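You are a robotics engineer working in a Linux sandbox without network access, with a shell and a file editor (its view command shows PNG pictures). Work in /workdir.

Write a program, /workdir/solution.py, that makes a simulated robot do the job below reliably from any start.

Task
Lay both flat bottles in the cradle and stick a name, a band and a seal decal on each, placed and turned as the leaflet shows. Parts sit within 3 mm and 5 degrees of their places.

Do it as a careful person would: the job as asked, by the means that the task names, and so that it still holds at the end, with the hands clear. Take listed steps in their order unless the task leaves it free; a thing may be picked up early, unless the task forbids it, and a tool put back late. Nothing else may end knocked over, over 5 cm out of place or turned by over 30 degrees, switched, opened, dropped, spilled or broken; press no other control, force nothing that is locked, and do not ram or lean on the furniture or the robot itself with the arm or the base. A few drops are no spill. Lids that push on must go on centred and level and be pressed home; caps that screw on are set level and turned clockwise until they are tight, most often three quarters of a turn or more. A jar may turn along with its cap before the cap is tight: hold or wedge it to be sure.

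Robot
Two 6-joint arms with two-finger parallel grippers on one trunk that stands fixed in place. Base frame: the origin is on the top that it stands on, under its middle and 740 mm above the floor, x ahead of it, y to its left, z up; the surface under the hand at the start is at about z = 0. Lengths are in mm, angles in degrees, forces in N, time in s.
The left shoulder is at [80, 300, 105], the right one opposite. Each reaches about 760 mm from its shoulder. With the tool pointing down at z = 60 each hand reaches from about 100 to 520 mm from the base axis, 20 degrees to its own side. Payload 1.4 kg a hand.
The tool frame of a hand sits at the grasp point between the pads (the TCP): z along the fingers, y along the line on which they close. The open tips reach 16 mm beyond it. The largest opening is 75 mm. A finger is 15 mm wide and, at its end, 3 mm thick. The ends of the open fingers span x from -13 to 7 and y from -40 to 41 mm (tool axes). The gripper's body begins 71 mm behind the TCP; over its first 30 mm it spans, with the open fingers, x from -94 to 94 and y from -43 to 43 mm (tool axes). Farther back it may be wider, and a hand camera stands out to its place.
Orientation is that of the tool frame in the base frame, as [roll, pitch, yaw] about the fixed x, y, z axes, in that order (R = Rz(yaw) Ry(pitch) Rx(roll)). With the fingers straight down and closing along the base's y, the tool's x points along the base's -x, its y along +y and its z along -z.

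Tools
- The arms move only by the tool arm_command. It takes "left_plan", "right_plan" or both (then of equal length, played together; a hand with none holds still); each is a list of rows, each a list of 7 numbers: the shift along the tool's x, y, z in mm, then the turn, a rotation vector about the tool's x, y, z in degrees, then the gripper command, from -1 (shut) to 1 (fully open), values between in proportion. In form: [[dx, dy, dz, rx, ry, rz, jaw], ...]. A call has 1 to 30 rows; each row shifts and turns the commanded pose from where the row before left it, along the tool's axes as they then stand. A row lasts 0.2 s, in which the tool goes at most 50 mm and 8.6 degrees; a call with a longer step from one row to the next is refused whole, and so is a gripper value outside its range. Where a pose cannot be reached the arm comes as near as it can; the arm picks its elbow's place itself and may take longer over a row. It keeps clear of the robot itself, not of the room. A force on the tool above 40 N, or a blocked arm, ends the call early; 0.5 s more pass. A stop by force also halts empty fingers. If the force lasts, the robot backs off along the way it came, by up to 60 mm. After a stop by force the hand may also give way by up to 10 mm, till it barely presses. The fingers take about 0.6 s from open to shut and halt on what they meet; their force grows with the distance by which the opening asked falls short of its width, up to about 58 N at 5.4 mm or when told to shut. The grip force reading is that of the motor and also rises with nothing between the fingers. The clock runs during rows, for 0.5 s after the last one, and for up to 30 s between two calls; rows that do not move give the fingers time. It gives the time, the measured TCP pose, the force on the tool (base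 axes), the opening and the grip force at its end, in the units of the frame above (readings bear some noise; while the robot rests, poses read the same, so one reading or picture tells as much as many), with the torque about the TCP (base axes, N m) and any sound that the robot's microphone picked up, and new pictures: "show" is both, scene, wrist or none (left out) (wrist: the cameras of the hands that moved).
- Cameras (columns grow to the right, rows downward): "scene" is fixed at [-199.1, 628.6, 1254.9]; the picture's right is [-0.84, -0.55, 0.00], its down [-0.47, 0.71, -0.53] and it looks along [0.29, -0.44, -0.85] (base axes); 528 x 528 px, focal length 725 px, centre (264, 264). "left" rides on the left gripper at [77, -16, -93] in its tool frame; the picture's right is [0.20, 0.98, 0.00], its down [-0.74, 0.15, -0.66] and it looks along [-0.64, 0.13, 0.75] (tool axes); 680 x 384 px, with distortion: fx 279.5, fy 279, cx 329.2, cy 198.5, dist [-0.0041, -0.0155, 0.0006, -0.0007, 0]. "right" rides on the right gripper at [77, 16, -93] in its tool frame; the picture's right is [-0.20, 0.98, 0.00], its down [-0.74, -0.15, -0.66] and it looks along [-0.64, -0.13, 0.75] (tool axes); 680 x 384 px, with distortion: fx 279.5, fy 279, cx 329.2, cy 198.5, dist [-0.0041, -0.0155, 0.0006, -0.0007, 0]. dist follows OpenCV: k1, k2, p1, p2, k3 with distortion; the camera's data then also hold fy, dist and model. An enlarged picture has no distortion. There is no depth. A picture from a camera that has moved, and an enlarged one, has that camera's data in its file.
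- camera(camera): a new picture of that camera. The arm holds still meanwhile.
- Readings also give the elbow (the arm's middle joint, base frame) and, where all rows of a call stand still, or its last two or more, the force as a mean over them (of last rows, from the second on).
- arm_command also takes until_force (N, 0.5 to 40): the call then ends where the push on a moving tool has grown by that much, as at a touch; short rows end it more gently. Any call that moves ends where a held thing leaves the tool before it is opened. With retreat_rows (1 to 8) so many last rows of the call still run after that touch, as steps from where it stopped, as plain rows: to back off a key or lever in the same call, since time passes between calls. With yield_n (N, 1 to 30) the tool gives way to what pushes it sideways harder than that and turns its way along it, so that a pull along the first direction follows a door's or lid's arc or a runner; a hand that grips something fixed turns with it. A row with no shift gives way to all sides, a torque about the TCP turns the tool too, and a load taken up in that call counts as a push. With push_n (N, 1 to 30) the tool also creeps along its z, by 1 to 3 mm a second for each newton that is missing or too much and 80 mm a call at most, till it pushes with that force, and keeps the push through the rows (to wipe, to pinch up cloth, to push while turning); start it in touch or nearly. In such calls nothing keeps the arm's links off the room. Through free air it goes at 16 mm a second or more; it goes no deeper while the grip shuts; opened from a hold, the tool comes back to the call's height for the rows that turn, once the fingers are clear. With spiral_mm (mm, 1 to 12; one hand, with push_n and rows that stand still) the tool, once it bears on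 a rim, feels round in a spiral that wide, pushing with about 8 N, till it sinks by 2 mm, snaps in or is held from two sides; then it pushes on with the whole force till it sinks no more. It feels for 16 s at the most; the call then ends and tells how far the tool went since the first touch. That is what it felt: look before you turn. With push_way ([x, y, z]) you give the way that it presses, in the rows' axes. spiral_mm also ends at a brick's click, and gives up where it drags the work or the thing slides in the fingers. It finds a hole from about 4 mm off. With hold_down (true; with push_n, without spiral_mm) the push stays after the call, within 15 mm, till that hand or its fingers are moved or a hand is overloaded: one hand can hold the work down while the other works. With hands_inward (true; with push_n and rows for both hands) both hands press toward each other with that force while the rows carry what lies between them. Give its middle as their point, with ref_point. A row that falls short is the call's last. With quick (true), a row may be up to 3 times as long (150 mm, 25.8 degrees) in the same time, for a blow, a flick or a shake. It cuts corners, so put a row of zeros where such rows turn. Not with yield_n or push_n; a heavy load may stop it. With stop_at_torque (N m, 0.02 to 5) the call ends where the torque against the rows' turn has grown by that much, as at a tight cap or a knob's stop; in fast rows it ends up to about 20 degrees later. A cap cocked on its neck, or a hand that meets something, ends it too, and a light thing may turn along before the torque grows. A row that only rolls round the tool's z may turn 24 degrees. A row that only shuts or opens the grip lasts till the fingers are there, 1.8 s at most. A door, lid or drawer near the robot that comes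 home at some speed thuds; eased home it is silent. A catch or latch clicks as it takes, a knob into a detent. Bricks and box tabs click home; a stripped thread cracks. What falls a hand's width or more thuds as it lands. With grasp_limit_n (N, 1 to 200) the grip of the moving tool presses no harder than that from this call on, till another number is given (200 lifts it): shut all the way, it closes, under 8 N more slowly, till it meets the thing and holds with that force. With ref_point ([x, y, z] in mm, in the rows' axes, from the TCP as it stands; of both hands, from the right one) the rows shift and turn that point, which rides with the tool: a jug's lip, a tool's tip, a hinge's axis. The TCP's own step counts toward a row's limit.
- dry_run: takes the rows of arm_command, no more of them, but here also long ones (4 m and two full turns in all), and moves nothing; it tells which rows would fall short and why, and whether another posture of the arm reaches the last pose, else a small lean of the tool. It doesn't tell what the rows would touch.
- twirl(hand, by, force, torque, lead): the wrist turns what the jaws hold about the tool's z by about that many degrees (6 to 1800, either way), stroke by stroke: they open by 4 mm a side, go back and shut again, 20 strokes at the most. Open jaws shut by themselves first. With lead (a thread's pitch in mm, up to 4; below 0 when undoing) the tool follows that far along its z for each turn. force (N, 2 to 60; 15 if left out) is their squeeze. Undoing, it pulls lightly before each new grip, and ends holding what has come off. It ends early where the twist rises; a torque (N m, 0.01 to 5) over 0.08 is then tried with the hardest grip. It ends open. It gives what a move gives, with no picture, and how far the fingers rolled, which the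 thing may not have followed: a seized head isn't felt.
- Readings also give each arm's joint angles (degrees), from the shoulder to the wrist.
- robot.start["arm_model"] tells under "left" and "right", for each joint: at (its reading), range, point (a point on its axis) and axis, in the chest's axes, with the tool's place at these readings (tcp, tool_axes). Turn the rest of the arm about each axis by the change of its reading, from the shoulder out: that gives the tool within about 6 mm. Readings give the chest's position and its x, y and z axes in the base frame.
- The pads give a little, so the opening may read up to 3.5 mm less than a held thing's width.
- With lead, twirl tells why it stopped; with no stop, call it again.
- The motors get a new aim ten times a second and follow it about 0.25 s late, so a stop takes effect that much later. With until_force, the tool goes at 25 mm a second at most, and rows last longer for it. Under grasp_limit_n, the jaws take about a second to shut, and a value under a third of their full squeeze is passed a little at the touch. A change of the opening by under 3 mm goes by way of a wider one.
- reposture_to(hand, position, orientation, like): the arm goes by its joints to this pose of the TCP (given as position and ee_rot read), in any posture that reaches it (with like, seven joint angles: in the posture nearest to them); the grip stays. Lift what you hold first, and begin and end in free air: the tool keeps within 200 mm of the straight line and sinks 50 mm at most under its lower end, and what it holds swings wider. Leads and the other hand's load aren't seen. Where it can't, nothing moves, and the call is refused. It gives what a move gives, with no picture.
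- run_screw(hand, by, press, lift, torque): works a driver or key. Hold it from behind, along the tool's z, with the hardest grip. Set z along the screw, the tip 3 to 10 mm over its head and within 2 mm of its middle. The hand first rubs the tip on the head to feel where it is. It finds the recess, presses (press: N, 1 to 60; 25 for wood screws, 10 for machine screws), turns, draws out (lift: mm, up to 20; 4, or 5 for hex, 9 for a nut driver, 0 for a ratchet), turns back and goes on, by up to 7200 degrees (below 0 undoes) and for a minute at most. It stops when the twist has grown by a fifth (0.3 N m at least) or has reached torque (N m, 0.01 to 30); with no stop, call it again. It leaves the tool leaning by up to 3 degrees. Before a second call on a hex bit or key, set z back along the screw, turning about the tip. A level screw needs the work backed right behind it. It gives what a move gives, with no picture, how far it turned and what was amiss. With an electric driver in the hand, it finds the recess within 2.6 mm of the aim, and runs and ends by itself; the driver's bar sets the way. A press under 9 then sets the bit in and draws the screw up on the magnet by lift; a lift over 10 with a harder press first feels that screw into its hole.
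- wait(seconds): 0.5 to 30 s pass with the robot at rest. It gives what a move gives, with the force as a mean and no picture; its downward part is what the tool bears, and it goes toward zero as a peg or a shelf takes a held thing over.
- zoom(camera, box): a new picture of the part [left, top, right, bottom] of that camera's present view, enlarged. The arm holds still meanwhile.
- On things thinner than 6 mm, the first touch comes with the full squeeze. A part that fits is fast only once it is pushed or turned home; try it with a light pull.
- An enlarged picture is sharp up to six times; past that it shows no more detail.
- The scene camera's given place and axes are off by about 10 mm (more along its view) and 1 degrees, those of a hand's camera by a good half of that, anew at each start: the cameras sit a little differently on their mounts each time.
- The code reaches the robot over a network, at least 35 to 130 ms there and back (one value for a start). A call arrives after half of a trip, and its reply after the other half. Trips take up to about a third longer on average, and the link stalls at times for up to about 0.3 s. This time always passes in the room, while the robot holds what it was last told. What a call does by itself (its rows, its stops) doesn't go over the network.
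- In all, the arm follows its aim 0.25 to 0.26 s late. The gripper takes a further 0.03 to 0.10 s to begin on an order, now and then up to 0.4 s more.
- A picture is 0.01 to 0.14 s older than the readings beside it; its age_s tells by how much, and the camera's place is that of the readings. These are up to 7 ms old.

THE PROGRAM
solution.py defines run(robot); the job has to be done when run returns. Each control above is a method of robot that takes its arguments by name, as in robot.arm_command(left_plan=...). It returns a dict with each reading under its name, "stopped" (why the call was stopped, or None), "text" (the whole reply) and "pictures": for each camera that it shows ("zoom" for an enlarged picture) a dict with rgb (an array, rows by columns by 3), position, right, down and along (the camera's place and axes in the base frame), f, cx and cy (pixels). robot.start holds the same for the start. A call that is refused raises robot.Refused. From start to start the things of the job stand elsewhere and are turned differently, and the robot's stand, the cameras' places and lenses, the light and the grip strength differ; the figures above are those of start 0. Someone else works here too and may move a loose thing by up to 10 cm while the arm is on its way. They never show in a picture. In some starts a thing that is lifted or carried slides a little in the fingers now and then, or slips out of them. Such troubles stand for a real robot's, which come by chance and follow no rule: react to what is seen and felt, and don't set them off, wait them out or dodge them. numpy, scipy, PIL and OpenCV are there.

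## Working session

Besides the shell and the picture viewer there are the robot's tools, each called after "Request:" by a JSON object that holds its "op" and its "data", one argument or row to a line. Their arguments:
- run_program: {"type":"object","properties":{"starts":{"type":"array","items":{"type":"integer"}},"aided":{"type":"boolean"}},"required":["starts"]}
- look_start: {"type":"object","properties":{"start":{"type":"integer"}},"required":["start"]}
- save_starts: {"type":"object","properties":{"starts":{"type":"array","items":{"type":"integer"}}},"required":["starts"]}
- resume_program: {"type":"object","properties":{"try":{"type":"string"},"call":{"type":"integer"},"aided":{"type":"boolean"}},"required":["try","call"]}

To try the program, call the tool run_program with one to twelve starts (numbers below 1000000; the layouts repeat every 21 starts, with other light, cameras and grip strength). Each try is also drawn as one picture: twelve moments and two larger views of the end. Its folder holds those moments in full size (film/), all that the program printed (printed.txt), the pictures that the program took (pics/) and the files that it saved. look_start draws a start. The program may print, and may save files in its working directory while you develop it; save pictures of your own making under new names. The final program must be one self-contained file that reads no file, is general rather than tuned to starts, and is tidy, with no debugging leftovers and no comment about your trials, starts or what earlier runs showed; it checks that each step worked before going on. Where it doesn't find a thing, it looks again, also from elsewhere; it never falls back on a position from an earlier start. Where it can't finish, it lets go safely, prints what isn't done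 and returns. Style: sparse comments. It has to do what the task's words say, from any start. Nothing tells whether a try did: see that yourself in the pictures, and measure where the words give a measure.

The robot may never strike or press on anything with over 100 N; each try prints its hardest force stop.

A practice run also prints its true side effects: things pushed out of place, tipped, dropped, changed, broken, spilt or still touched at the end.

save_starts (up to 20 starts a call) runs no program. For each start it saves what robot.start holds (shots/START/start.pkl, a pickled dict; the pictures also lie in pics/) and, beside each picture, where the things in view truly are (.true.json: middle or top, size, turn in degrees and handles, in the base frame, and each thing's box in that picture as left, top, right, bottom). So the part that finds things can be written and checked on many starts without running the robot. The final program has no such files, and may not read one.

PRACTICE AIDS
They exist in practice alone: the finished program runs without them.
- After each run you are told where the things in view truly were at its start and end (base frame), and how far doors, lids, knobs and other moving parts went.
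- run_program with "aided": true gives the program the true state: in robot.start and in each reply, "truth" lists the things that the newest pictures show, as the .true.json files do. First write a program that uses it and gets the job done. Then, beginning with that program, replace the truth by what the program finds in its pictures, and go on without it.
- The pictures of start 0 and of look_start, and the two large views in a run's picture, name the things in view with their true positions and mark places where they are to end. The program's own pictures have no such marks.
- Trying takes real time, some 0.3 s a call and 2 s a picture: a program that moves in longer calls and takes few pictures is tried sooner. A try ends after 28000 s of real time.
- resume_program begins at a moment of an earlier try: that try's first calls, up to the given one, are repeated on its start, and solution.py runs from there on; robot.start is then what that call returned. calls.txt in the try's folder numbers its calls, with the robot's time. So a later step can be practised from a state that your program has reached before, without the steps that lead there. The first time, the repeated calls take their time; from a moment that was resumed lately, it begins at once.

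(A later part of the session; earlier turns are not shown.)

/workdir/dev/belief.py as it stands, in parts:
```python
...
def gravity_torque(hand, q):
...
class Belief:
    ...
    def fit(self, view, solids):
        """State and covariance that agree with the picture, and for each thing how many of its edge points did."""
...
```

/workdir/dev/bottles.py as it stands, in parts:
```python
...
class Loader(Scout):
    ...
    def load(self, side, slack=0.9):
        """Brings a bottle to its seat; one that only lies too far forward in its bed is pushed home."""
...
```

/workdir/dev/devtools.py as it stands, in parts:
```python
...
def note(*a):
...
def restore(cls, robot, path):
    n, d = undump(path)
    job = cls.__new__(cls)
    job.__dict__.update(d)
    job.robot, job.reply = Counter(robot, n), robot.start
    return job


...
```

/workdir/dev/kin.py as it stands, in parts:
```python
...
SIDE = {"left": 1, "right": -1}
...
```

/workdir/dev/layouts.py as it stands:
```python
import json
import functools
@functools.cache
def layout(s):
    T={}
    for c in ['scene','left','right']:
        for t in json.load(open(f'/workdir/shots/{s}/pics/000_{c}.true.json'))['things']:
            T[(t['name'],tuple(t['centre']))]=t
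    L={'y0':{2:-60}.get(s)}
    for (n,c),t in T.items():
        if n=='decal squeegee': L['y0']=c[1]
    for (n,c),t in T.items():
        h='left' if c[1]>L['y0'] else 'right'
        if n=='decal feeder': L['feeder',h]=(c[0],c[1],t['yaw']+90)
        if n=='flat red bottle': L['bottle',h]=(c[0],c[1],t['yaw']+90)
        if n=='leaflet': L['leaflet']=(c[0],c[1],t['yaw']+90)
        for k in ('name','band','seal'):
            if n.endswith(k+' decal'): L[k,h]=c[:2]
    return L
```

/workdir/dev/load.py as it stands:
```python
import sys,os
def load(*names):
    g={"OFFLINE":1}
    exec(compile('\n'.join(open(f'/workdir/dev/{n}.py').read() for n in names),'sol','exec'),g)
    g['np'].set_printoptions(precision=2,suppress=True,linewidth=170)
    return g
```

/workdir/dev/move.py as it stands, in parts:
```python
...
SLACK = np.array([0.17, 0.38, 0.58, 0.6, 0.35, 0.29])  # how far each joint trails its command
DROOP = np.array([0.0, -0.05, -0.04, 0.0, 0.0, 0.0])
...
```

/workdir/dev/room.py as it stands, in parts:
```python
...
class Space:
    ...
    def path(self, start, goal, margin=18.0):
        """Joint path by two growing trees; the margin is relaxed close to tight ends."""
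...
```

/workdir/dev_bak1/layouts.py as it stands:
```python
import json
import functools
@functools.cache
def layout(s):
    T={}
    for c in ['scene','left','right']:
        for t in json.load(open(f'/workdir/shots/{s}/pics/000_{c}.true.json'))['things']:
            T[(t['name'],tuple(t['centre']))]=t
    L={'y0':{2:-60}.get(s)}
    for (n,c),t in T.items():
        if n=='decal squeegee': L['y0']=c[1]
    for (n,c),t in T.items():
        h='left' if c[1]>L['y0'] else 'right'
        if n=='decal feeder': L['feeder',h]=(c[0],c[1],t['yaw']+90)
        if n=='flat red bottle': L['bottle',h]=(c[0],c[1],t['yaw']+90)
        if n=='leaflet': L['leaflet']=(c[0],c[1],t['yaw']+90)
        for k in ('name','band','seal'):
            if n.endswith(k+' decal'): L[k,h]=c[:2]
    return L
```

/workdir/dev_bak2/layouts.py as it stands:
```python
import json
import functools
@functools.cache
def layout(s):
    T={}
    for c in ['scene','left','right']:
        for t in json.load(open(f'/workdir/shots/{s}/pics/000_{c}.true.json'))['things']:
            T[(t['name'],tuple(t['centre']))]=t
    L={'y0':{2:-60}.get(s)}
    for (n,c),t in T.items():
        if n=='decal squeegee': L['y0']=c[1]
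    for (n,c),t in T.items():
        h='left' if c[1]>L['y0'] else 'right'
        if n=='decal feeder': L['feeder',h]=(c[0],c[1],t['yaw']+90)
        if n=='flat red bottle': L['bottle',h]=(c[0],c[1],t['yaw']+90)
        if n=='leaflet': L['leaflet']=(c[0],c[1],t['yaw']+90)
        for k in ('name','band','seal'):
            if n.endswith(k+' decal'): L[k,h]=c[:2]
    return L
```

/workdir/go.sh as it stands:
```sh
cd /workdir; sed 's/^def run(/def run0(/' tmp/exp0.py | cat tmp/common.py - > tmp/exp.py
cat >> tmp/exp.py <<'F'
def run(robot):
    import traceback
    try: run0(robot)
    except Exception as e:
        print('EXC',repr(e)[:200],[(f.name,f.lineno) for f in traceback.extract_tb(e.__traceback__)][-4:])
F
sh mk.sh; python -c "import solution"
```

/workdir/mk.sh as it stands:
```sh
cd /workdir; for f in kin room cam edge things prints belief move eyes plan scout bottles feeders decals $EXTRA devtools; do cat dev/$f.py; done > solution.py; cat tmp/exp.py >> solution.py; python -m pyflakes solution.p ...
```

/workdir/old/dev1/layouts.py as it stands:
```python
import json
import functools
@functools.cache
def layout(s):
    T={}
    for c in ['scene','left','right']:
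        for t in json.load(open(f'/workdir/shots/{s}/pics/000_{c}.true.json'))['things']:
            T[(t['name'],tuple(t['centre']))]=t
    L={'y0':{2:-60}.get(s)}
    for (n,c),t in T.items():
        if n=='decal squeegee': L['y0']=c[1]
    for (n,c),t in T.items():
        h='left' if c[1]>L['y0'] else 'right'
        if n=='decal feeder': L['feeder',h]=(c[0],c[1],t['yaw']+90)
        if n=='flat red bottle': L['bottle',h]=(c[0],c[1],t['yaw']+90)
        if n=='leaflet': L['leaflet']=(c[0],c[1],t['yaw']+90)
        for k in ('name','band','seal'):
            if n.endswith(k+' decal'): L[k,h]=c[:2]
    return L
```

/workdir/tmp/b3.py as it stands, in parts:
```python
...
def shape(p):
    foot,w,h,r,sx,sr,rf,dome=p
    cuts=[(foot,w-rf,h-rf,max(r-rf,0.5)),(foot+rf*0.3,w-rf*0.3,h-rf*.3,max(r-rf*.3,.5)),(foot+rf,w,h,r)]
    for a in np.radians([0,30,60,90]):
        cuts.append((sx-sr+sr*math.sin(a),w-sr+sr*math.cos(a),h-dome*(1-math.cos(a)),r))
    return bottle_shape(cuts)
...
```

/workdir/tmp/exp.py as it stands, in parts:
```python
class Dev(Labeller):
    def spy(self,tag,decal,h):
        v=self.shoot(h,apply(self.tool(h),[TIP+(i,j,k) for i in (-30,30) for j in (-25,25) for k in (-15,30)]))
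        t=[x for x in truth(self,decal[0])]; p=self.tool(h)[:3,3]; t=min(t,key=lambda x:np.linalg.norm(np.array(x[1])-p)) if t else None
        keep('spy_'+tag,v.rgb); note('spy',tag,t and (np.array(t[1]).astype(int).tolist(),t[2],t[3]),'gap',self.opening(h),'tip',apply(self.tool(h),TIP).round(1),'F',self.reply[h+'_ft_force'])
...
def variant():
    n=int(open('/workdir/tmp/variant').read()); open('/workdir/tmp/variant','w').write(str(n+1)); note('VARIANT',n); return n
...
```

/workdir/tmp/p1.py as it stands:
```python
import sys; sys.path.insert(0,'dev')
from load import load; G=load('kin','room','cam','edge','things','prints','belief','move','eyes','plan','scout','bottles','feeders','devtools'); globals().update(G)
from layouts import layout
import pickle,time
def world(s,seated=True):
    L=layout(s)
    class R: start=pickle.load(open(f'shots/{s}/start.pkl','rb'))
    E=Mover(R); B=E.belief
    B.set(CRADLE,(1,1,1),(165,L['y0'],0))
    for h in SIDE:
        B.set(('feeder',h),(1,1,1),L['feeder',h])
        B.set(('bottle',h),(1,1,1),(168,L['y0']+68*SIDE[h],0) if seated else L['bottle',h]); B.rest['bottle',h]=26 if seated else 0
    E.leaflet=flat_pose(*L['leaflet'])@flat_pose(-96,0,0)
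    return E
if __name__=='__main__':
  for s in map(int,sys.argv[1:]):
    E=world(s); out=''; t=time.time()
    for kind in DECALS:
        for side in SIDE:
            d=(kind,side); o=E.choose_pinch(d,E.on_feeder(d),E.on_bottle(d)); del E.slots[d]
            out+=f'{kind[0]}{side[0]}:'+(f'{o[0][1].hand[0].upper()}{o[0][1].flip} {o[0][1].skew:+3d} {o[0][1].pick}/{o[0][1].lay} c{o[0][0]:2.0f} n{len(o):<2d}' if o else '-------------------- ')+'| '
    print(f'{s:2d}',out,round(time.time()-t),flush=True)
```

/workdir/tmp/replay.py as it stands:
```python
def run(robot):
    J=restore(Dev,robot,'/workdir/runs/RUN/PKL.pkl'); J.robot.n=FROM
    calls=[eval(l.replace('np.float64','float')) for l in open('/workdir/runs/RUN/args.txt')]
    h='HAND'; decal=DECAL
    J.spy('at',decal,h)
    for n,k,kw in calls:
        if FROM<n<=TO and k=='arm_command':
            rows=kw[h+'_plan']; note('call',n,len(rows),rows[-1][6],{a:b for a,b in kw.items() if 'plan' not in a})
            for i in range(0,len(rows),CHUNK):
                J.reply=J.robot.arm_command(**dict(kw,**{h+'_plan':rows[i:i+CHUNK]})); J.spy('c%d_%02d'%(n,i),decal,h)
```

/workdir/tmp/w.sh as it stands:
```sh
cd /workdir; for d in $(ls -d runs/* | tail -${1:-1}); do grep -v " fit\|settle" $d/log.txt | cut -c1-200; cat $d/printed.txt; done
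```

```bash
cd /workdir && cat > tmp/fr.py <<'E'
import sys,glob; sys.path.insert(0,'tmp')
from p1 import *
for f in sorted(glob.glob('runs/093*/fric.pkl')):
  D=pickle.load(open(f,'rb'))
  for h in SIDE:
    d=[x for x in D if x[0]==h]; print(f,h,len(d),'still moves',np.abs([x[5]-x[3] for x in d if x[1]==0]).mean(0))
    d=[x for x in d if x[1]]
    L=np.array([gravity_torque(h,x[5]) for x in d]); dc=np.array([x[4]-x[2] for x in d]); dq=np.array([x[5]-x[3] for x in d]); lag=np.array([x[4]-x[5] for x in d])
    for j in range(6):
        ok=(np.abs(dq[:,j])>0.3)&(dq[:,j]*dc[:,j]>0); s=np.sign(dq[ok,j]); l=L[ok,j]
        A=np.c_[s,s*np.abs(l),l,s*0+1]; A=A[:,[0,3]] if j==0 else A
        c=np.linalg.solve(A.T@A+0.02*np.eye(A.shape[1]),A.T@lag[ok,j])
        print('  ',j,ok.sum(),'load',L[:,j].min().round(1),L[:,j].max().round(1),'coef',c.round(3),'res',(A@c-lag[ok,j]).std().round(3),'old',np.sqrt(((s*SLACK[j]+DROOP[j]-lag[ok,j])**2).mean()).round(3))
E
python tmp/fr.py
```

```text
runs/093_start3/fric.pkl left 140 still moves [0.02 0.02 0.02 0.01 0.02 0.02]
   0 87 load 0.0 0.0 coef [0.24 0.01] res 0.194 old 0.206
   1 67 load -0.0 7.4 coef [ 0.16  0.07 -0.   -0.02] res 0.185 old 0.234
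   2 75 load 5.4 6.5 coef [-0.18  0.13 -0.06  0.17] res 0.225 old 0.264
   3 81 load 0.3 1.4 coef [ 0.46  0.08  0.13 -0.12] res 0.216 old 0.233
   4 88 load -0.3 0.3 coef [ 0.55 -0.12 -0.02  0.  ] res 0.205 old 0.278
   5 97 load -0.0 0.0 coef [ 0.36  0.79 -1.2   0.01] res 0.203 old 0.225
runs/093_start3/fric.pkl right 140 still moves [0.01 0.01 0.02 0.01 0.01 0.02]
   0 93 load 0.0 0.0 coef [0.19 0.  ] res 0.198 old 0.199
   1 76 load 0.7 10.0 coef [ 0.23  0.06 -0.02 -0.01] res 0.189 old 0.239
   2 89 load 5.3 6.5 coef [-0.02  0.09  0.04 -0.33] res 0.203 old 0.228
   3 90 load 0.2 1.4 coef [ 0.41  0.05  0.03 -0.06] res 0.196 old 0.257
   4 92 load -0.3 0.4 coef [ 0.33  0.37 -0.07 -0.01] res 0.184 old 0.195
   5 92 load -0.0 0.0 coef [ 0.34  0.83 -0.5   0.02] res 0.221 old 0.233
runs/093_start54/fric.pkl left 140 still moves [0.01 0.01 0.02 0.01 0.02 0.01]
   0 87 load 0.0 0.0 coef [0.23 0.01] res 0.139 old 0.15
   1 66 load -0.3 11.8 coef [ 0.28  0.05  0.   -0.06] res 0.182 old 0.248
   2 81 load 5.4 6.5 coef [-0.24  0.11 -0.02  0.07] res 0.216 old 0.268
   3 80 load 0.3 1.5 coef [ 0.61  0.01  0.06 -0.08] res 0.195 old 0.2
   4 100 load -0.4 0.2 coef [ 0.41  0.19 -0.11  0.02] res 0.155 old 0.179
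   5 102 load -0.0 0.0 coef [ 0.29  0.01 -0.78  0.  ] res 0.137 old 0.138
runs/093_start54/fric.pkl right 140 still moves [0.02 0.01 0.02 0.02 0.01 0.02]
   0 84 load 0.0 0.0 coef [ 0.23 -0.01] res 0.129 old 0.144
   1 72 load 1.2 8.3 coef [ 0.19  0.09 -0.03  0.03] res 0.135 old 0.277
   2 82 load 5.2 6.4 coef [-0.17  0.12  0.03 -0.26] res 0.181 old 0.202
   3 88 load 0.1 1.3 coef [ 0.6   0.03 -0.13  0.09] res 0.192 old 0.2
   4 89 load -0.4 0.3 coef [ 0.58 -0.08 -0.09 -0.01] res 0.152 old 0.274
   5 99 load -0.0 0.0 coef [ 0.38 -0.33 -0.82 -0.02] res 0.176 old 0.196
runs/093_start56/fric.pkl left 140 still moves [0.02 0.01 0.01 0.02 0.03 0.01]
   0 100 load 0.0 0.0 coef [0.23 0.02] res 0.17 old 0.181
   1 70 load 0.2 6.1 coef [ 0.2   0.06 -0.04  0.1 ] res 0.152 old 0.199
   2 89 load 5.3 6.5 coef [ 0.01  0.09 -0.01 -0.04] res 0.182 old 0.2
   3 88 load 0.2 1.5 coef [ 0.59  0.01 -0.04  0.01] res 0.198 old 0.2
   4 93 load -0.2 0.2 coef [ 0.59 -0.12  0.03  0.06] res 0.2 old 0.312
   5 100 load -0.0 0.0 coef [ 0.36  0.6  -0.41  0.01] res 0.191 old 0.207
runs/093_start56/fric.pkl right 140 still moves [0.02 0.02 0.01 0.04 0.   0.02]
   0 89 load 0.0 0.0 coef [0.24 0.02] res 0.166 old 0.182
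   1 64 load 0.3 11.1 coef [ 0.17  0.07 -0.02 -0.01] res 0.156 old 0.244
   2 80 load 5.1 6.2 coef [ 0.26  0.05  0.   -0.09] res 0.275 old 0.285
   3 94 load -0.0 1.1 coef [ 0.42  0.05 -0.1   0.02] res 0.209 old 0.266
   4 89 load -0.4 0.4 coef [ 0.49 -0.02 -0.01  0.03] res 0.152 old 0.202
   5 98 load -0.0 0.0 coef [ 0.32  0.29 -0.27  0.05] res 0.182 old 0.191
```

```bash
cd /workdir && cat > tmp/fr2.py <<'E'
import sys,glob; sys.path.insert(0,'tmp')
from p1 import *
for f in sorted(glob.glob('runs/093*/fric.pkl'))[:2]:
  D=pickle.load(open(f,'rb'))
  for h in SIDE:
    d=[x for x in D if x[0]==h and x[1]]; print(f,h)
    L=np.array([gravity_torque(h,x[5]) for x in d]); dc=np.array([x[4]-x[2] for x in d]); dq=np.array([x[5]-x[3] for x in d]); lag=np.array([x[4]-x[5] for x in d]); Q=np.array([x[5] for x in d]); M=np.array([x[1] for x in d])
    for j in range(6):
        ok=(np.abs(dq[:,j])>0.3)&(dq[:,j]*dc[:,j]>0); s=np.sign(dq[ok,j]); l=L[ok,j]; y=lag[ok,j]
        A=np.c_[s,s*np.abs(l),s*0+1]; fit=lambda A:(A@np.linalg.solve(A.T@A+0.02*np.eye(A.shape[1]),A.T@y)-y).std()
        r=[]
        for N in np.arange(2,1200,0.5):
            a=np.radians(Q[ok,j]*N); r.append((fit(np.c_[A,np.sin(a),np.cos(a)]),fit(np.c_[A,s*np.sin(a),s*np.cos(a)]),N))
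        r=np.array(r); i,k=r[:,0].argmin(),r[:,1].argmin()
        print('  ',j,fit(A).round(3),'cog',r[i,[0,2]].round(3),'mod',r[k,[1,2]].round(3),'speed',fit(np.c_[A,dq[ok,j],dq[ok,j]/M[ok],s/M[ok]]).round(3),'cross',fit(np.c_[A,dq[ok]]).round(3), 'sorted s*lag',np.percentile(s*y,[2,10,30,50,70,90,98]).round(2))
E
python tmp/fr2.py
```

```text
runs/093_start3/fric.pkl left
   0 0.194 cog [  0.18 102.  ] mod [  0.18 811.5 ] speed 0.183 cross 0.175 sorted s*lag [-0.21 -0.05  0.18  0.28  0.35  0.45  0.51]
   1 0.185 cog [   0.17 1037.5 ] mod [  0.17 795.  ] speed 0.182 cross 0.171 sorted s*lag [-0.1   0.09  0.22  0.34  0.47  0.62  0.85]
   2 0.226 cog [  0.19 710.5 ] mod [  0.21 361.  ] speed 0.216 cross 0.217 sorted s*lag [0.09 0.22 0.41 0.61 0.75 0.95 1.18]
   3 0.22 cog [  0.2 653.5] mod [  0.2 157. ] speed 0.219 cross 0.209 sorted s*lag [0.09 0.23 0.43 0.55 0.64 0.82 0.91]
   4 0.205 cog [  0.19 503.  ] mod [  0.19 252.  ] speed 0.197 cross 0.181 sorted s*lag [0.17 0.27 0.46 0.55 0.66 0.8  0.88]
   5 0.206 cog [  0.19 473.5 ] mod [  0.19 520.5 ] speed 0.202 cross 0.2 sorted s*lag [-0.08  0.15  0.27  0.39  0.49  0.63  0.83]
runs/093_start3/fric.pkl right
   0 0.198 cog [  0.19 160.  ] mod [  0.18 592.5 ] speed 0.196 cross 0.193 sorted s*lag [-0.31 -0.02  0.11  0.2   0.26  0.44  0.57]
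   1 0.193 cog [  0.17 901.5 ] mod [  0.18 181.5 ] speed 0.193 cross 0.183 sorted s*lag [-0.07  0.12  0.33  0.42  0.53  0.68  0.94]
   2 0.204 cog [   0.19 1191.  ] mod [  0.19 520.5 ] speed 0.202 cross 0.195 sorted s*lag [0.08 0.23 0.37 0.48 0.6  0.78 0.91]
   3 0.197 cog [  0.18 637.  ] mod [  0.18 583.  ] speed 0.193 cross 0.184 sorted s*lag [0.05 0.16 0.35 0.42 0.52 0.7  0.85]
   4 0.184 cog [  0.17 386.5 ] mod [  0.17 471.  ] speed 0.173 cross 0.18 sorted s*lag [0.   0.18 0.31 0.39 0.47 0.64 0.82]
   5 0.221 cog [  0.2 625. ] mod [  0.2 854. ] speed 0.217 cross 0.201 sorted s*lag [-0.19  0.1   0.22  0.38  0.48  0.61  0.75]
runs/093_start54/fric.pkl left
   0 0.139 cog [ 0.13 15.5 ] mod [  0.12 943.  ] speed 0.138 cross 0.135 sorted s*lag [-0.1   0.05  0.17  0.24  0.3   0.4   0.46]
   1 0.182 cog [   0.16 1166.5 ] mod [0.15 4.  ] speed 0.178 cross 0.176 sorted s*lag [0.   0.21 0.35 0.46 0.55 0.8  0.9 ]
   2 0.216 cog [  0.2 914. ] mod [0.15 2.  ] speed 0.213 cross 0.207 sorted s*lag [-0.14  0.19  0.33  0.44  0.54  0.68  0.8 ]
   3 0.196 cog [  0.18 817.5 ] mod [  0.17 941.5 ] speed 0.18 cross 0.184 sorted s*lag [0.15 0.38 0.52 0.61 0.72 0.81 1.02]
   4 0.156 cog [  0.15 721.5 ] mod [  0.15 133.  ] speed 0.15 cross 0.146 sorted s*lag [0.15 0.22 0.34 0.42 0.53 0.65 0.72]
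   5 0.138 cog [  0.13 545.5 ] mod [   0.13 1185.5 ] speed 0.136 cross 0.134 sorted s*lag [-0.    0.12  0.23  0.28  0.38  0.45  0.58]
runs/093_start54/fric.pkl right
   0 0.129 cog [  0.12 518.  ] mod [  0.12 829.5 ] speed 0.125 cross 0.119 sorted s*lag [-0.02  0.07  0.18  0.24  0.28  0.38  0.49]
   1 0.146 cog [0.13 5.5 ] mod [  0.13 714.5 ] speed 0.145 cross 0.139 sorted s*lag [0.17 0.28 0.43 0.54 0.64 0.87 1.08]
   2 0.181 cog [  0.16 577.5 ] mod [0.17 2.  ] speed 0.177 cross 0.172 sorted s*lag [0.1  0.31 0.42 0.52 0.6  0.8  0.94]
   3 0.198 cog [ 0.18 57.  ] mod [0.18 2.  ] speed 0.183 cross 0.188 sorted s*lag [0.21 0.35 0.54 0.65 0.73 0.87 0.93]
   4 0.153 cog [  0.14 319.  ] mod [  0.14 565.5 ] speed 0.147 cross 0.146 sorted s*lag [0.29 0.38 0.5  0.57 0.65 0.77 0.84]
   5 0.177 cog [  0.16 454.  ] mod [  0.16 727.  ] speed 0.174 cross 0.173 sorted s*lag [-0.03  0.18  0.28  0.37  0.45  0.61  0.72]
```

```bash
cd /workdir && cat > tmp/fr3.py <<'E'
import sys,glob; sys.path.insert(0,'tmp')
from p1 import *
R=[];X=[]
for f in sorted(glob.glob('runs/093*/fric.pkl')):
  D=pickle.load(open(f,'rb'))
  for h in SIDE:
    d=[x for x in D if x[0]==h and x[1]]
    L=np.array([gravity_torque(h,x[5]) for x in d]); dc=np.array([x[4]-x[2] for x in d]); dq=np.array([x[5]-x[3] for x in d]); lag=np.array([x[4]-x[5] for x in d])
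    ok=(np.abs(dq)>0.3)&(dq*dc>0); s=np.sign(dq)
    S=np.array([0.23,0.21,0.2,0.55,0.48,0.34])+np.array([0,0.066,0.06,0,0,0])*np.abs(L)
    R.append(np.where(ok,lag-s*S,np.nan)); X.append(np.stack([s,dq,dc,np.array([x[1] for x in d])[:,None]+0*s],-1))
    print(f[5:17],h,'mean',np.nanmean(R[-1],0),'s-mean',np.nanmean(R[-1]*s,0),'std',np.nanstd(R[-1],0))
R=np.array(R);X=np.array(X)
for k in (1,2,3,5):
    print(k,[round(np.nanmean(R[:,k:,j]*R[:,:-k,j])/np.nanmean(R[...,j]**2),2) for j in range(6)],[round(np.nanmean((R*X[...,0])[:,k:,j]*(R*X[...,0])[:,:-k,j])/np.nanmean(R[...,j]**2),2) for j in range(6)])
print(np.array([[np.nanmean(R[...,i]*R[...,j]) for j in range(6)] for i in range(6)])/0.04)
for lo,hi in((0.3,0.6),(0.6,1),(1,1.6),(1.6,2.4),(2.4,9)):
    m=(np.abs(X[...,1])>lo)&(np.abs(X[...,1])<=hi); print(lo,hi,np.nanmean(np.where(m,R*X[...,0],np.nan),(0,1)),np.nanstd(np.where(m,R*X[...,0],np.nan),(0,1)))
for M in (1,3,6):
    m=X[...,3]==M; print(M,np.nanmean(np.where(m,R*X[...,0],np.nan),(0,1)),np.nanstd(np.where(m,R*X[...,0],np.nan),(0,1)))
E
python tmp/fr3.py 2>/dev/null | sed 's/np.float64//g'
```

```text
093_start3/f left mean [ 0.01 -0.03 -0.16 -0.    0.    0.01] s-mean [ 0.01 -0.04  0.03 -0.02  0.06  0.04] std [0.19 0.19 0.23 0.22 0.21 0.21]
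093_start3/f right mean [ 0.   -0.07 -0.07 -0.04 -0.02  0.02] s-mean [-0.04 -0.01 -0.06 -0.11 -0.09  0.02] std [0.2  0.19 0.21 0.23 0.21 0.22]
093_start54/ left mean [ 0.01 -0.05 -0.07 -0.03  0.02 -0.  ] s-mean [-0.   -0.02 -0.13  0.06 -0.05 -0.05] std [0.14 0.19 0.25 0.21 0.16 0.15]
093_start54/ right mean [-0.01 -0.09 -0.09 -0.01 -0.03 -0.01] s-mean [ 0.    0.05 -0.03  0.08  0.1   0.03] std [0.13 0.16 0.18 0.21 0.18 0.18]
093_start56/ left mean [ 0.02 -0.05 -0.11 -0.02  0.06  0.02] s-mean [-0.   -0.04  0.01  0.04  0.1   0.03] std [0.17 0.17 0.18 0.2  0.22 0.19]
093_start56/ right mean [ 0.02 -0.08 -0.08 -0.05  0.02  0.05] s-mean [ 0.01 -0.02 -0.02 -0.11  0.   -0.01] std [0.17 0.16 0.28 0.23 0.15 0.18]
1 [(0.03), (0.18), (0.03), (0.09), (-0.1), (0.04)] [(-0.03), (-0.11), (0.11), (0.14), (0.22), (0.02)]
2 [(0.1), (0.17), (0.3), (0.02), (0.02), (0.02)] [(0.04), (0.06), (0.14), (0.12), (0.09), (-0.01)]
3 [(-0.05), (0.11), (0.07), (-0.01), (-0.01), (0.02)] [(0.07), (0.03), (0.15), (0.11), (0.15), (0.12)]
5 [(-0.01), (0.25), (0.15), (0.06), (0.04), (0.02)] [(0.01), (0.03), (0.09), (0.13), (0.11), (0.08)]
[[ 0.72  0.08 -0.03 -0.01  0.39  0.45]
 [ 0.08  0.9  -0.46  0.31  0.03 -0.03]
 [-0.03 -0.46  1.51 -0.62  0.    0.01]
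 [-0.01  0.31 -0.62  1.21  0.02 -0.08]
 [ 0.39  0.03  0.    0.02  0.94  0.3 ]
 [ 0.45 -0.03  0.01 -0.08  0.3   0.92]]
0.3 0.6 [-0.02 -0.02 -0.03 -0.08 -0.05 -0.05] [0.15 0.19 0.21 0.21 0.21 0.2 ]
0.6 1 [ 0.01 -0.01  0.   -0.04  0.   -0.01] [0.16 0.19 0.25 0.19 0.18 0.19]
1 1.6 [ 0.03  0.   -0.05  0.02  0.05  0.03] [0.17 0.19 0.24 0.22 0.2  0.17]
1.6 2.4 [-0.03 -0.03 -0.04 -0.    0.06  0.05] [0.18 0.18 0.25 0.24 0.17 0.18]
2.4 9 [-0.19 -0.16 -0.04  0.01  0.03  0.01] [0.3  0.21 0.26 0.22 0.18 0.2 ]
1 [ 0.   -0.   -0.03 -0.05 -0.01  0.01] [0.2  0.19 0.26 0.22 0.19 0.22]
3 [-0.01 -0.03 -0.01 -0.01  0.04  0.02] [0.15 0.2  0.25 0.22 0.19 0.17]
6 [-0.01 -0.01 -0.07  0.02  0.02  0.  ] [0.15 0.18 0.22 0.22 0.19 0.19]
```

```bash
cd /workdir && cat > tmp/exp0.py <<'E'
def run(robot):
    J=restore(Dev,robot,'/workdir/runs/087_start56/nameleft.pkl'); J.robot.n=291
    h,decal,v='left',('name','right'),variant()
    def g(gap,**o):
        J.reply=J.robot.arm_command(left_plan=[[0,0,0,0,0,0,gap/37.5-1]],**o); note(gap,o,'grip force',J.reply['left_gripper_force'],J.reply['t']); J.spy('g',decal,h)
    if v==0: g(0,grasp_limit_n=6)
    if v==1: g(0.4); g(0)
    if v==2: g(3.2); g(0.1); g(0)
    if v==3: g(0)
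    if v==4: g(3.2); g(0,grasp_limit_n=6)
    if v==5: g(0,grasp_limit_n=2)
E
sh go.sh; echo 0 > tmp/variant
```

```text
(no output)
```

Request:
{"op": "resume_program", "data": {
  "try": "087_start56",
  "call": 291,
  "aided": true
}}

```text
start 56: the program ran to its end; ended at 497 s after 2 calls; force stops 0; side effects: none; picture: runs/094_start56/film.png
truly, at the start (base frame, mm): flat red bottle middle [120.0, 464.0, 17.0], turned -109.0 degrees; band decal middle [297.0, 292.0, 75.0], turned -1.0 degrees; name decal middle [302.0, 251.0, 75.0], turned -91.0 degrees; blue seal decal middle [295.0, 206.0, 75.0], turned -1.0 degrees; flat red bottle middle [324.0, -354.0, 17.0], turned -92.0 degrees; band decal middle [209.0, -145.0, 75.0], turned -13.0 degrees; name decal middle [206.0, -186.0, 75.0], turned -103.0 degrees; green seal decal middle [190.0, -229.0, 75.0], turned -13.0 degrees; decal feeder middle [334.0, 247.0, 38.0], turned -91.0 degrees; name decal carton middle [560.0, -290.0, 35.0], turned -87.0 degrees; decal feeder middle [237.0, -196.0, 38.0], turned -103.0 degrees; seal decal carton middle [550.0, -465.0, 35.0], turned -95.0 degrees; leaflet middle [507.0, 36.0, 133.0], turned -89.0 degrees; decal squeegee middle [315.0, 40.0, 30.0], turned -90.0 degrees
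truly, at the end (base frame, mm): flat red bottle middle [167.0, 108.0, 43.0], turned -90.0 degrees; band decal middle [297.0, 292.0, 75.0], turned -1.0 degrees; name decal middle [147.0, 109.0, 60.0], turned -90.0 degrees; blue seal decal middle [295.0, 206.0, 75.0], turned -1.0 degrees; flat red bottle middle [168.0, -28.0, 43.0], turned -90.0 degrees; band decal middle [279.0, -104.0, 75.0], turned -31.0 degrees; name decal middle [273.0, -150.0, 75.0], turned -123.0 degrees; green seal decal middle [234.0, -178.0, 75.0], turned -31.0 degrees; decal feeder middle [289.0, -162.0, 38.0], turned -121.0 degrees; decal squeegee middle [315.0, 40.0, 30.0], turned -90.0 degrees; leaflet middle [507.0, 36.0, 133.0], turned -89.0 degrees; name decal carton middle [560.0, -290.0, 35.0], turned -87.0 degrees; decal feeder middle [334.0, 247.0, 38.0], turned -91.0 degrees; seal decal carton middle [550.0, -465.0, 35.0], turned -95.0 degrees; orange roller middle [295.0, -868.0, 20.0], turned 0.0 degrees; heel stop middle [165.0, -855.0, 39.0], turned -94.0 degrees
```

Request:
{"op": "resume_program", "data": {
  "try": "087_start56",
  "call": 291,
  "aided": true
}}

```text
start 56: the program ran to its end; ended at 497 s after 4 calls; force stops 0; side effects: none; picture: runs/095_start56/film.png
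truly, at the start (base frame, mm): flat red bottle middle [120.0, 464.0, 17.0], turned -109.0 degrees; band decal middle [297.0, 292.0, 75.0], turned -1.0 degrees; name decal middle [302.0, 251.0, 75.0], turned -91.0 degrees; blue seal decal middle [295.0, 206.0, 75.0], turned -1.0 degrees; flat red bottle middle [324.0, -354.0, 17.0], turned -92.0 degrees; band decal middle [209.0, -145.0, 75.0], turned -13.0 degrees; name decal middle [206.0, -186.0, 75.0], turned -103.0 degrees; green seal decal middle [190.0, -229.0, 75.0], turned -13.0 degrees; decal feeder middle [334.0, 247.0, 38.0], turned -91.0 degrees; name decal carton middle [560.0, -290.0, 35.0], turned -87.0 degrees; decal feeder middle [237.0, -196.0, 38.0], turned -103.0 degrees; seal decal carton middle [550.0, -465.0, 35.0], turned -95.0 degrees; leaflet middle [507.0, 36.0, 133.0], turned -89.0 degrees; decal squeegee middle [315.0, 40.0, 30.0], turned -90.0 degrees
truly, at the end (base frame, mm): flat red bottle middle [167.0, 108.0, 43.0], turned -90.0 degrees; band decal middle [297.0, 292.0, 75.0], turned -1.0 degrees; name decal middle [147.0, 109.0, 60.0], turned -90.0 degrees; blue seal decal middle [295.0, 206.0, 75.0], turned -1.0 degrees; flat red bottle middle [168.0, -28.0, 43.0], turned -90.0 degrees; band decal middle [279.0, -104.0, 75.0], turned -31.0 degrees; name decal middle [277.0, -151.0, 75.0], turned -122.0 degrees; green seal decal middle [234.0, -178.0, 75.0], turned -31.0 degrees; decal feeder middle [289.0, -162.0, 38.0], turned -121.0 degrees; decal squeegee middle [315.0, 40.0, 30.0], turned -90.0 degrees; leaflet middle [507.0, 36.0, 133.0], turned -89.0 degrees; name decal carton middle [560.0, -290.0, 35.0], turned -87.0 degrees; decal feeder middle [334.0, 247.0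, 38.0], turned -91.0 degrees; seal decal carton middle [550.0, -465.0, 35.0], turned -95.0 degrees; orange roller middle [295.0, -868.0, 20.0], turned 0.0 degrees; heel stop middle [165.0, -855.0, 39.0], turned -94.0 degrees
```

Request:
{"op": "resume_program", "data": {
  "try": "087_start56",
  "call": 291,
  "aided": true
}}

```text
start 56: the program ran to its end; ended at 498 s after 6 calls; force stops 0; side effects: dc name is still touched; picture: runs/096_start56/film.png
truly, at the start (base frame, mm): flat red bottle middle [120.0, 464.0, 17.0], turned -109.0 degrees; band decal middle [297.0, 292.0, 75.0], turned -1.0 degrees; name decal middle [302.0, 251.0, 75.0], turned -91.0 degrees; blue seal decal middle [295.0, 206.0, 75.0], turned -1.0 degrees; flat red bottle middle [324.0, -354.0, 17.0], turned -92.0 degrees; band decal middle [209.0, -145.0, 75.0], turned -13.0 degrees; name decal middle [206.0, -186.0, 75.0], turned -103.0 degrees; green seal decal middle [190.0, -229.0, 75.0], turned -13.0 degrees; decal feeder middle [334.0, 247.0, 38.0], turned -91.0 degrees; name decal carton middle [560.0, -290.0, 35.0], turned -87.0 degrees; decal feeder middle [237.0, -196.0, 38.0], turned -103.0 degrees; seal decal carton middle [550.0, -465.0, 35.0], turned -95.0 degrees; leaflet middle [507.0, 36.0, 133.0], turned -89.0 degrees; decal squeegee middle [315.0, 40.0, 30.0], turned -90.0 degrees
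truly, at the end (base frame, mm): flat red bottle middle [167.0, 108.0, 43.0], turned -90.0 degrees; band decal middle [297.0, 292.0, 75.0], turned -1.0 degrees; name decal middle [147.0, 109.0, 60.0], turned -90.0 degrees; blue seal decal middle [295.0, 206.0, 75.0], turned -1.0 degrees; flat red bottle middle [168.0, -28.0, 43.0], turned -90.0 degrees; band decal middle [279.0, -104.0, 75.0], turned -31.0 degrees; name decal middle [271.0, -149.0, 82.0], turned -122.0 degrees; green seal decal middle [234.0, -178.0, 75.0], turned -31.0 degrees; decal feeder middle [289.0, -162.0, 38.0], turned -121.0 degrees; decal squeegee middle [315.0, 40.0, 30.0], turned -90.0 degrees; leaflet middle [507.0, 36.0, 133.0], turned -89.0 degrees; name decal carton middle [560.0, -290.0, 35.0], turned -87.0 degrees; decal feeder middle [334.0, 247.0, 38.0], turned -91.0 degrees; seal decal carton middle [550.0, -465.0, 35.0], turned -95.0 degrees; orange roller middle [295.0, -868.0, 20.0], turned 0.0 degrees; heel stop middle [165.0, -855.0, 39.0], turned -94.0 degrees
```

Request:
{"op": "resume_program", "data": {
  "try": "087_start56",
  "call": 291,
  "aided": true
}}

```text
start 56: the program ran to its end; ended at 497 s after 2 calls; force stops 0; side effects: none; picture: runs/097_start56/film.png
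truly, at the start (base frame, mm): flat red bottle middle [120.0, 464.0, 17.0], turned -109.0 degrees; band decal middle [297.0, 292.0, 75.0], turned -1.0 degrees; name decal middle [302.0, 251.0, 75.0], turned -91.0 degrees; blue seal decal middle [295.0, 206.0, 75.0], turned -1.0 degrees; flat red bottle middle [324.0, -354.0, 17.0], turned -92.0 degrees; band decal middle [209.0, -145.0, 75.0], turned -13.0 degrees; name decal middle [206.0, -186.0, 75.0], turned -103.0 degrees; green seal decal middle [190.0, -229.0, 75.0], turned -13.0 degrees; decal feeder middle [334.0, 247.0, 38.0], turned -91.0 degrees; name decal carton middle [560.0, -290.0, 35.0], turned -87.0 degrees; decal feeder middle [237.0, -196.0, 38.0], turned -103.0 degrees; seal decal carton middle [550.0, -465.0, 35.0], turned -95.0 degrees; leaflet middle [507.0, 36.0, 133.0], turned -89.0 degrees; decal squeegee middle [315.0, 40.0, 30.0], turned -90.0 degrees
truly, at the end (base frame, mm): flat red bottle middle [167.0, 108.0, 43.0], turned -90.0 degrees; band decal middle [297.0, 292.0, 75.0], turned -1.0 degrees; name decal middle [147.0, 109.0, 60.0], turned -90.0 degrees; blue seal decal middle [295.0, 206.0, 75.0], turned -1.0 degrees; flat red bottle middle [168.0, -28.0, 43.0], turned -90.0 degrees; band decal middle [279.0, -104.0, 75.0], turned -31.0 degrees; name decal middle [277.0, -151.0, 75.0], turned -122.0 degrees; green seal decal middle [234.0, -178.0, 75.0], turned -31.0 degrees; decal feeder middle [289.0, -162.0, 38.0], turned -121.0 degrees; decal squeegee middle [315.0, 40.0, 30.0], turned -90.0 degrees; leaflet middle [507.0, 36.0, 133.0], turned -89.0 degrees; name decal carton middle [560.0, -290.0, 35.0], turned -87.0 degrees; decal feeder middle [334.0, 247.0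, 38.0], turned -91.0 degrees; seal decal carton middle [550.0, -465.0, 35.0], turned -95.0 degrees; orange roller middle [295.0, -868.0, 20.0], turned 0.0 degrees; heel stop middle [165.0, -855.0, 39.0], turned -94.0 degrees
```

```bash
cd /workdir && sh tmp/w.sh 4
```

```text
291 VARIANT 0
292 0 {'grasp_limit_n': 6} grip force 31.4 497.1
293 spy g ([273, -150, 75], -123.0, 0) gap 0.0 tip [ 244.1 -140.6   87.5] F [-0.7, 0.4, -0.4]
291 VARIANT 1
292 0.4 {} grip force 42.0 496.4
293 spy g ([277, -151, 75], -122.0, 0) gap 0.0 tip [ 243.6 -138.7   86.9] F [0.0, 0.7, -1.0]
294 0 {} grip force 42.2 497.3
295 spy g ([277, -151, 75], -122.0, 0) gap 0.0 tip [ 243.6 -138.8   86.9] F [-0.9, 1.5, -1.2]
291 VARIANT 2
292 3.2 {} grip force 0.0 496.4
293 spy g ([271, -149, 81], -122.0, 12) gap 4.2 tip [ 243.6 -138.9   86.9] F [0.0, 0.8, -1.0]
294 0.1 {} grip force 51.9 497.3
295 spy g ([271, -149, 82], -122.0, 1) gap 0.0 tip [ 244.3 -139.6   88. ] F [-0.9, -0.5, 0.1]
296 0 {} grip force 52.2 498.1
297 spy g ([271, -149, 82], -122.0, 0) gap 0.0 tip [ 244.3 -139.9   88.1] F [0.3, 0.6, 0.1]
291 VARIANT 3
292 0 {} grip force 42.0 496.4
293 spy g ([277, -151, 75], -122.0, 0) gap 0.0 tip [ 243.6 -138.7   86.9] F [0.0, 0.7, -1.0]
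```

```bash
cd /workdir; ls; wc -l dev/*.py tmp/whole.py tmp/common.py; cat go.sh mk.sh; cat tmp/whole.py; cat tmp/common.py
```

```text
dev
dev_bak1
dev_bak2
go.sh
mk.sh
old
pics
runs
shots
solution.py
start0
tmp
    90 dev/arm0.py
   207 dev/belief.py
   125 dev/bottles.py
    46 dev/cam.py
   342 dev/decals.py
   121 dev/devtools.py
   100 dev/edge.py
   139 dev/eyes.py
   263 dev/feeders.py
   109 dev/kin.py
    19 dev/layouts.py
     6 dev/load.py
   183 dev/move.py
   260 dev/plan.py
    72 dev/prints.py
   246 dev/rig1.py
   139 dev/room.py
   124 dev/scout.py
   118 dev/things.py
     6 tmp/whole.py
    62 tmp/common.py
  2777 total
cd /workdir; sed 's/^def run(/def run0(/' tmp/exp0.py | cat tmp/common.py - > tmp/exp.py
cat >> tmp/exp.py <<'F'
def run(robot):
    import traceback
    try: run0(robot)
    except Exception as e:
        print('EXC',repr(e)[:200],[(f.name,f.lineno) for f in traceback.extract_tb(e.__traceback__)][-4:])
F
sh mk.sh; python -c "import solution"
cd /workdir; for f in kin room cam edge things prints belief move eyes plan scout bottles feeders decals $EXTRA devtools; do cat dev/$f.py; done > solution.py; cat tmp/exp.py >> solution.py; python -m pyflakes solution.py 2>/dev/null | head
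def run(robot):
    J=Labeller(Counter(robot))
    print(work(J))
    for h in SIDE: J.park(h)
    r=J.robot.camera(camera='scene')
    print('calls',J.robot.n,'truth',[(k[0]+s[0],relative(J,(k,s))) for k in DECALS for s in SIDE])
class Dev(Labeller):
    def spy(self,tag,decal,h):
        v=self.shoot(h,apply(self.tool(h),[TIP+(i,j,k) for i in (-30,30) for j in (-25,25) for k in (-15,30)]))
        t=[x for x in truth(self,decal[0])]; p=self.tool(h)[:3,3]; t=min(t,key=lambda x:np.linalg.norm(np.array(x[1])-p)) if t else None
        keep('spy_'+tag,v.rgb); note('spy',tag,t and (np.array(t[1]).astype(int).tolist(),t[2],t[3]),'gap',self.opening(h),'tip',apply(self.tool(h),TIP).round(1),'F',self.reply[h+'_ft_force'])
def resume(robot,path):
    J=restore(Dev,robot,path)
    for h in SIDE:
        if h not in J.holding: J.cmd[h]=J.q(h); J.resync(h)
    return J
def release(J,decal,P,press,gap=6):
    h,kind=P.hand,decal[0]; F=fold_frame(J.on_bottle(decal),kind)
    if press: J.bear(h,press); J.spy('pressed',decal,h)
    J.grip(h,gap); J.spy('open',decal,h); del J.holding[h]
    T=J.tool(h); z=apply(inv(F)@T,TIP)[2]
    T=shifted(T,*(F[:3,:3]@(-DECALS[kind].flap-4,0,max(0,6-z))))
    J.glide(h,[T],2); J.spy('off',decal,h)
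    J.glide(h,[shifted(T,z=25)],5); J.update(J.shoot(h)); J.spy('end',decal,h); J.measure(h,decal,J.on_bottle(decal))
def attach(robot,path):
    J=restore(Dev,robot,path)
    for h in SIDE: J.cmd[h]=J.q(h); J.gap[h]=J.opening(h) if J.opening(h)>1 else 0
    J.adrift=set(); return J
def tr(J,decal,h):
    r=J.robot.zoom(camera=h,box=[250,150,420,246]); t=truth(J,decal[0]); p=J.tool(h)[:3,3]
    t=min(t,key=lambda x:np.linalg.norm(np.array(x[1])-p)) if t else None
    return t and (np.array(t[1]).astype(int).tolist(),t[2],t[3])
def creep(J,decal,h,d,n,tag=''):
    F=fold_frame(J.on_bottle(decal),decal[0])
    for k in range(n):
        T=shifted(forward(h,J.cmd[h]),*(F[:3,:3]@np.array(d,float))); q=inverse(h,T); J.send(h,[(q+J.cmd[h])/2,q,q,q])
        lag=F[:3,:3].T@tip_error(forward(h,J.q(h)),forward(h,J.cmd[h]))[:3]
        note('creep',tag,'tip',apply(inv(F)@J.tool(h),TIP).round(1),'lag',lag.round(1),(J.cmd[h]-J.q(h)).round(1),'F',(F[:3,:3].T@J.reply[h+'_ft_force']).round(1),tr(J,decal,h))

def side_view(J,h,point,dirs,dist=120,margin=20):
    eye=OTHER[h]; mount=J.belief.mount(eye); rng=np.random.default_rng(2); opts=[]
    space=J.space(eye,other=J.body(h)+(0,0,0,22)); mask=finger_mask(J.lens[eye],mount,J.gap[eye],4)
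    for _ in range(9000):
        d0=np.array(dirs[rng.integers(len(dirs))],float); d0/=np.linalg.norm(d0)
        d=d0+rng.normal(0,0.25,3); d/=np.linalg.norm(d); far=rng.uniform(0.9,1.8)
        x=np.cross(-d,(0,0,1)); x/=np.linalg.norm(x); D=np.c_[x,np.cross(-d,x),-d]
        R=D@rot('z',rng.uniform(0,360))@rot('x',rng.uniform(-28,10))@rot('y',rng.uniform(-35,35))
        C=pose(R,point+d*far*dist); q=inverse(eye,C@inv(mount))
        if joint_room(q)>4:
            uv=J.lens[eye].pixel(apply(inv(C),point+np.array([(i,j,k) for i in (-20,20) for j in (-10,10) for k in (0,20)])))
            if (J.lens[eye].inside(uv,10)&(sample(mask,uv)<0.5)).all(): opts.append((math.degrees(math.acos(d@d0))+20*far,C))
    for c,C in sorted(opts,key=lambda o:o[0]):
        q=J.belief.joints(eye,C@inv(mount))
        if joint_room(q)>3 and space.clearance(q)>margin:
            note('side view',c,C[:3,3]-point); J.travel(eye,q,False); J.update(J.shoot(eye)); return
    note('no side view')
def side(J,tag,decal,h,a=34):
    v=J.shoot(OTHER[h],patch(J.on_bottle(decal)@pose(None,(-6,0,0)),a,12,6)); keep('side_'+tag,v.rgb)
    t=truth(J,decal[0]); p=J.tool(h)[:3,3]; t=min(t,key=lambda x:np.linalg.norm(np.array(x[1])-p)) if t else None
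    F=fold_frame(J.on_bottle(decal),decal[0]); f=J.prints[decal].find(v,inv(J.belief.camera(v))@J.on_bottle(decal),held=True,reach=12)
    note('side',tag,t and (np.array(t[1]).astype(int).tolist(),t[2],t[3]),'gap',J.opening(h),'tip',apply(inv(F)@J.tool(h),TIP).round(1),'seen',round(f[0],2),f[1],round(f[2],1))
def step(J,decal,h,d,n,tag='',pic=True):
    F=fold_frame(J.on_bottle(decal),decal[0])
    for k in range(n):
        T=shifted(forward(h,J.cmd[h]),*(F[:3,:3]@np.array(d,float))); q=inverse(h,T); J.send(h,[(q+J.cmd[h])/2,q,q,q])
        if pic: side(J,'%s%d'%(tag,k),decal,h); note('      F',(F[:3,:3].T@J.reply[h+'_ft_force']).round(1))
def variant():
    n=int(open('/workdir/tmp/variant').read()); open('/workdir/tmp/variant','w').write(str(n+1)); note('VARIANT',n); return n
```

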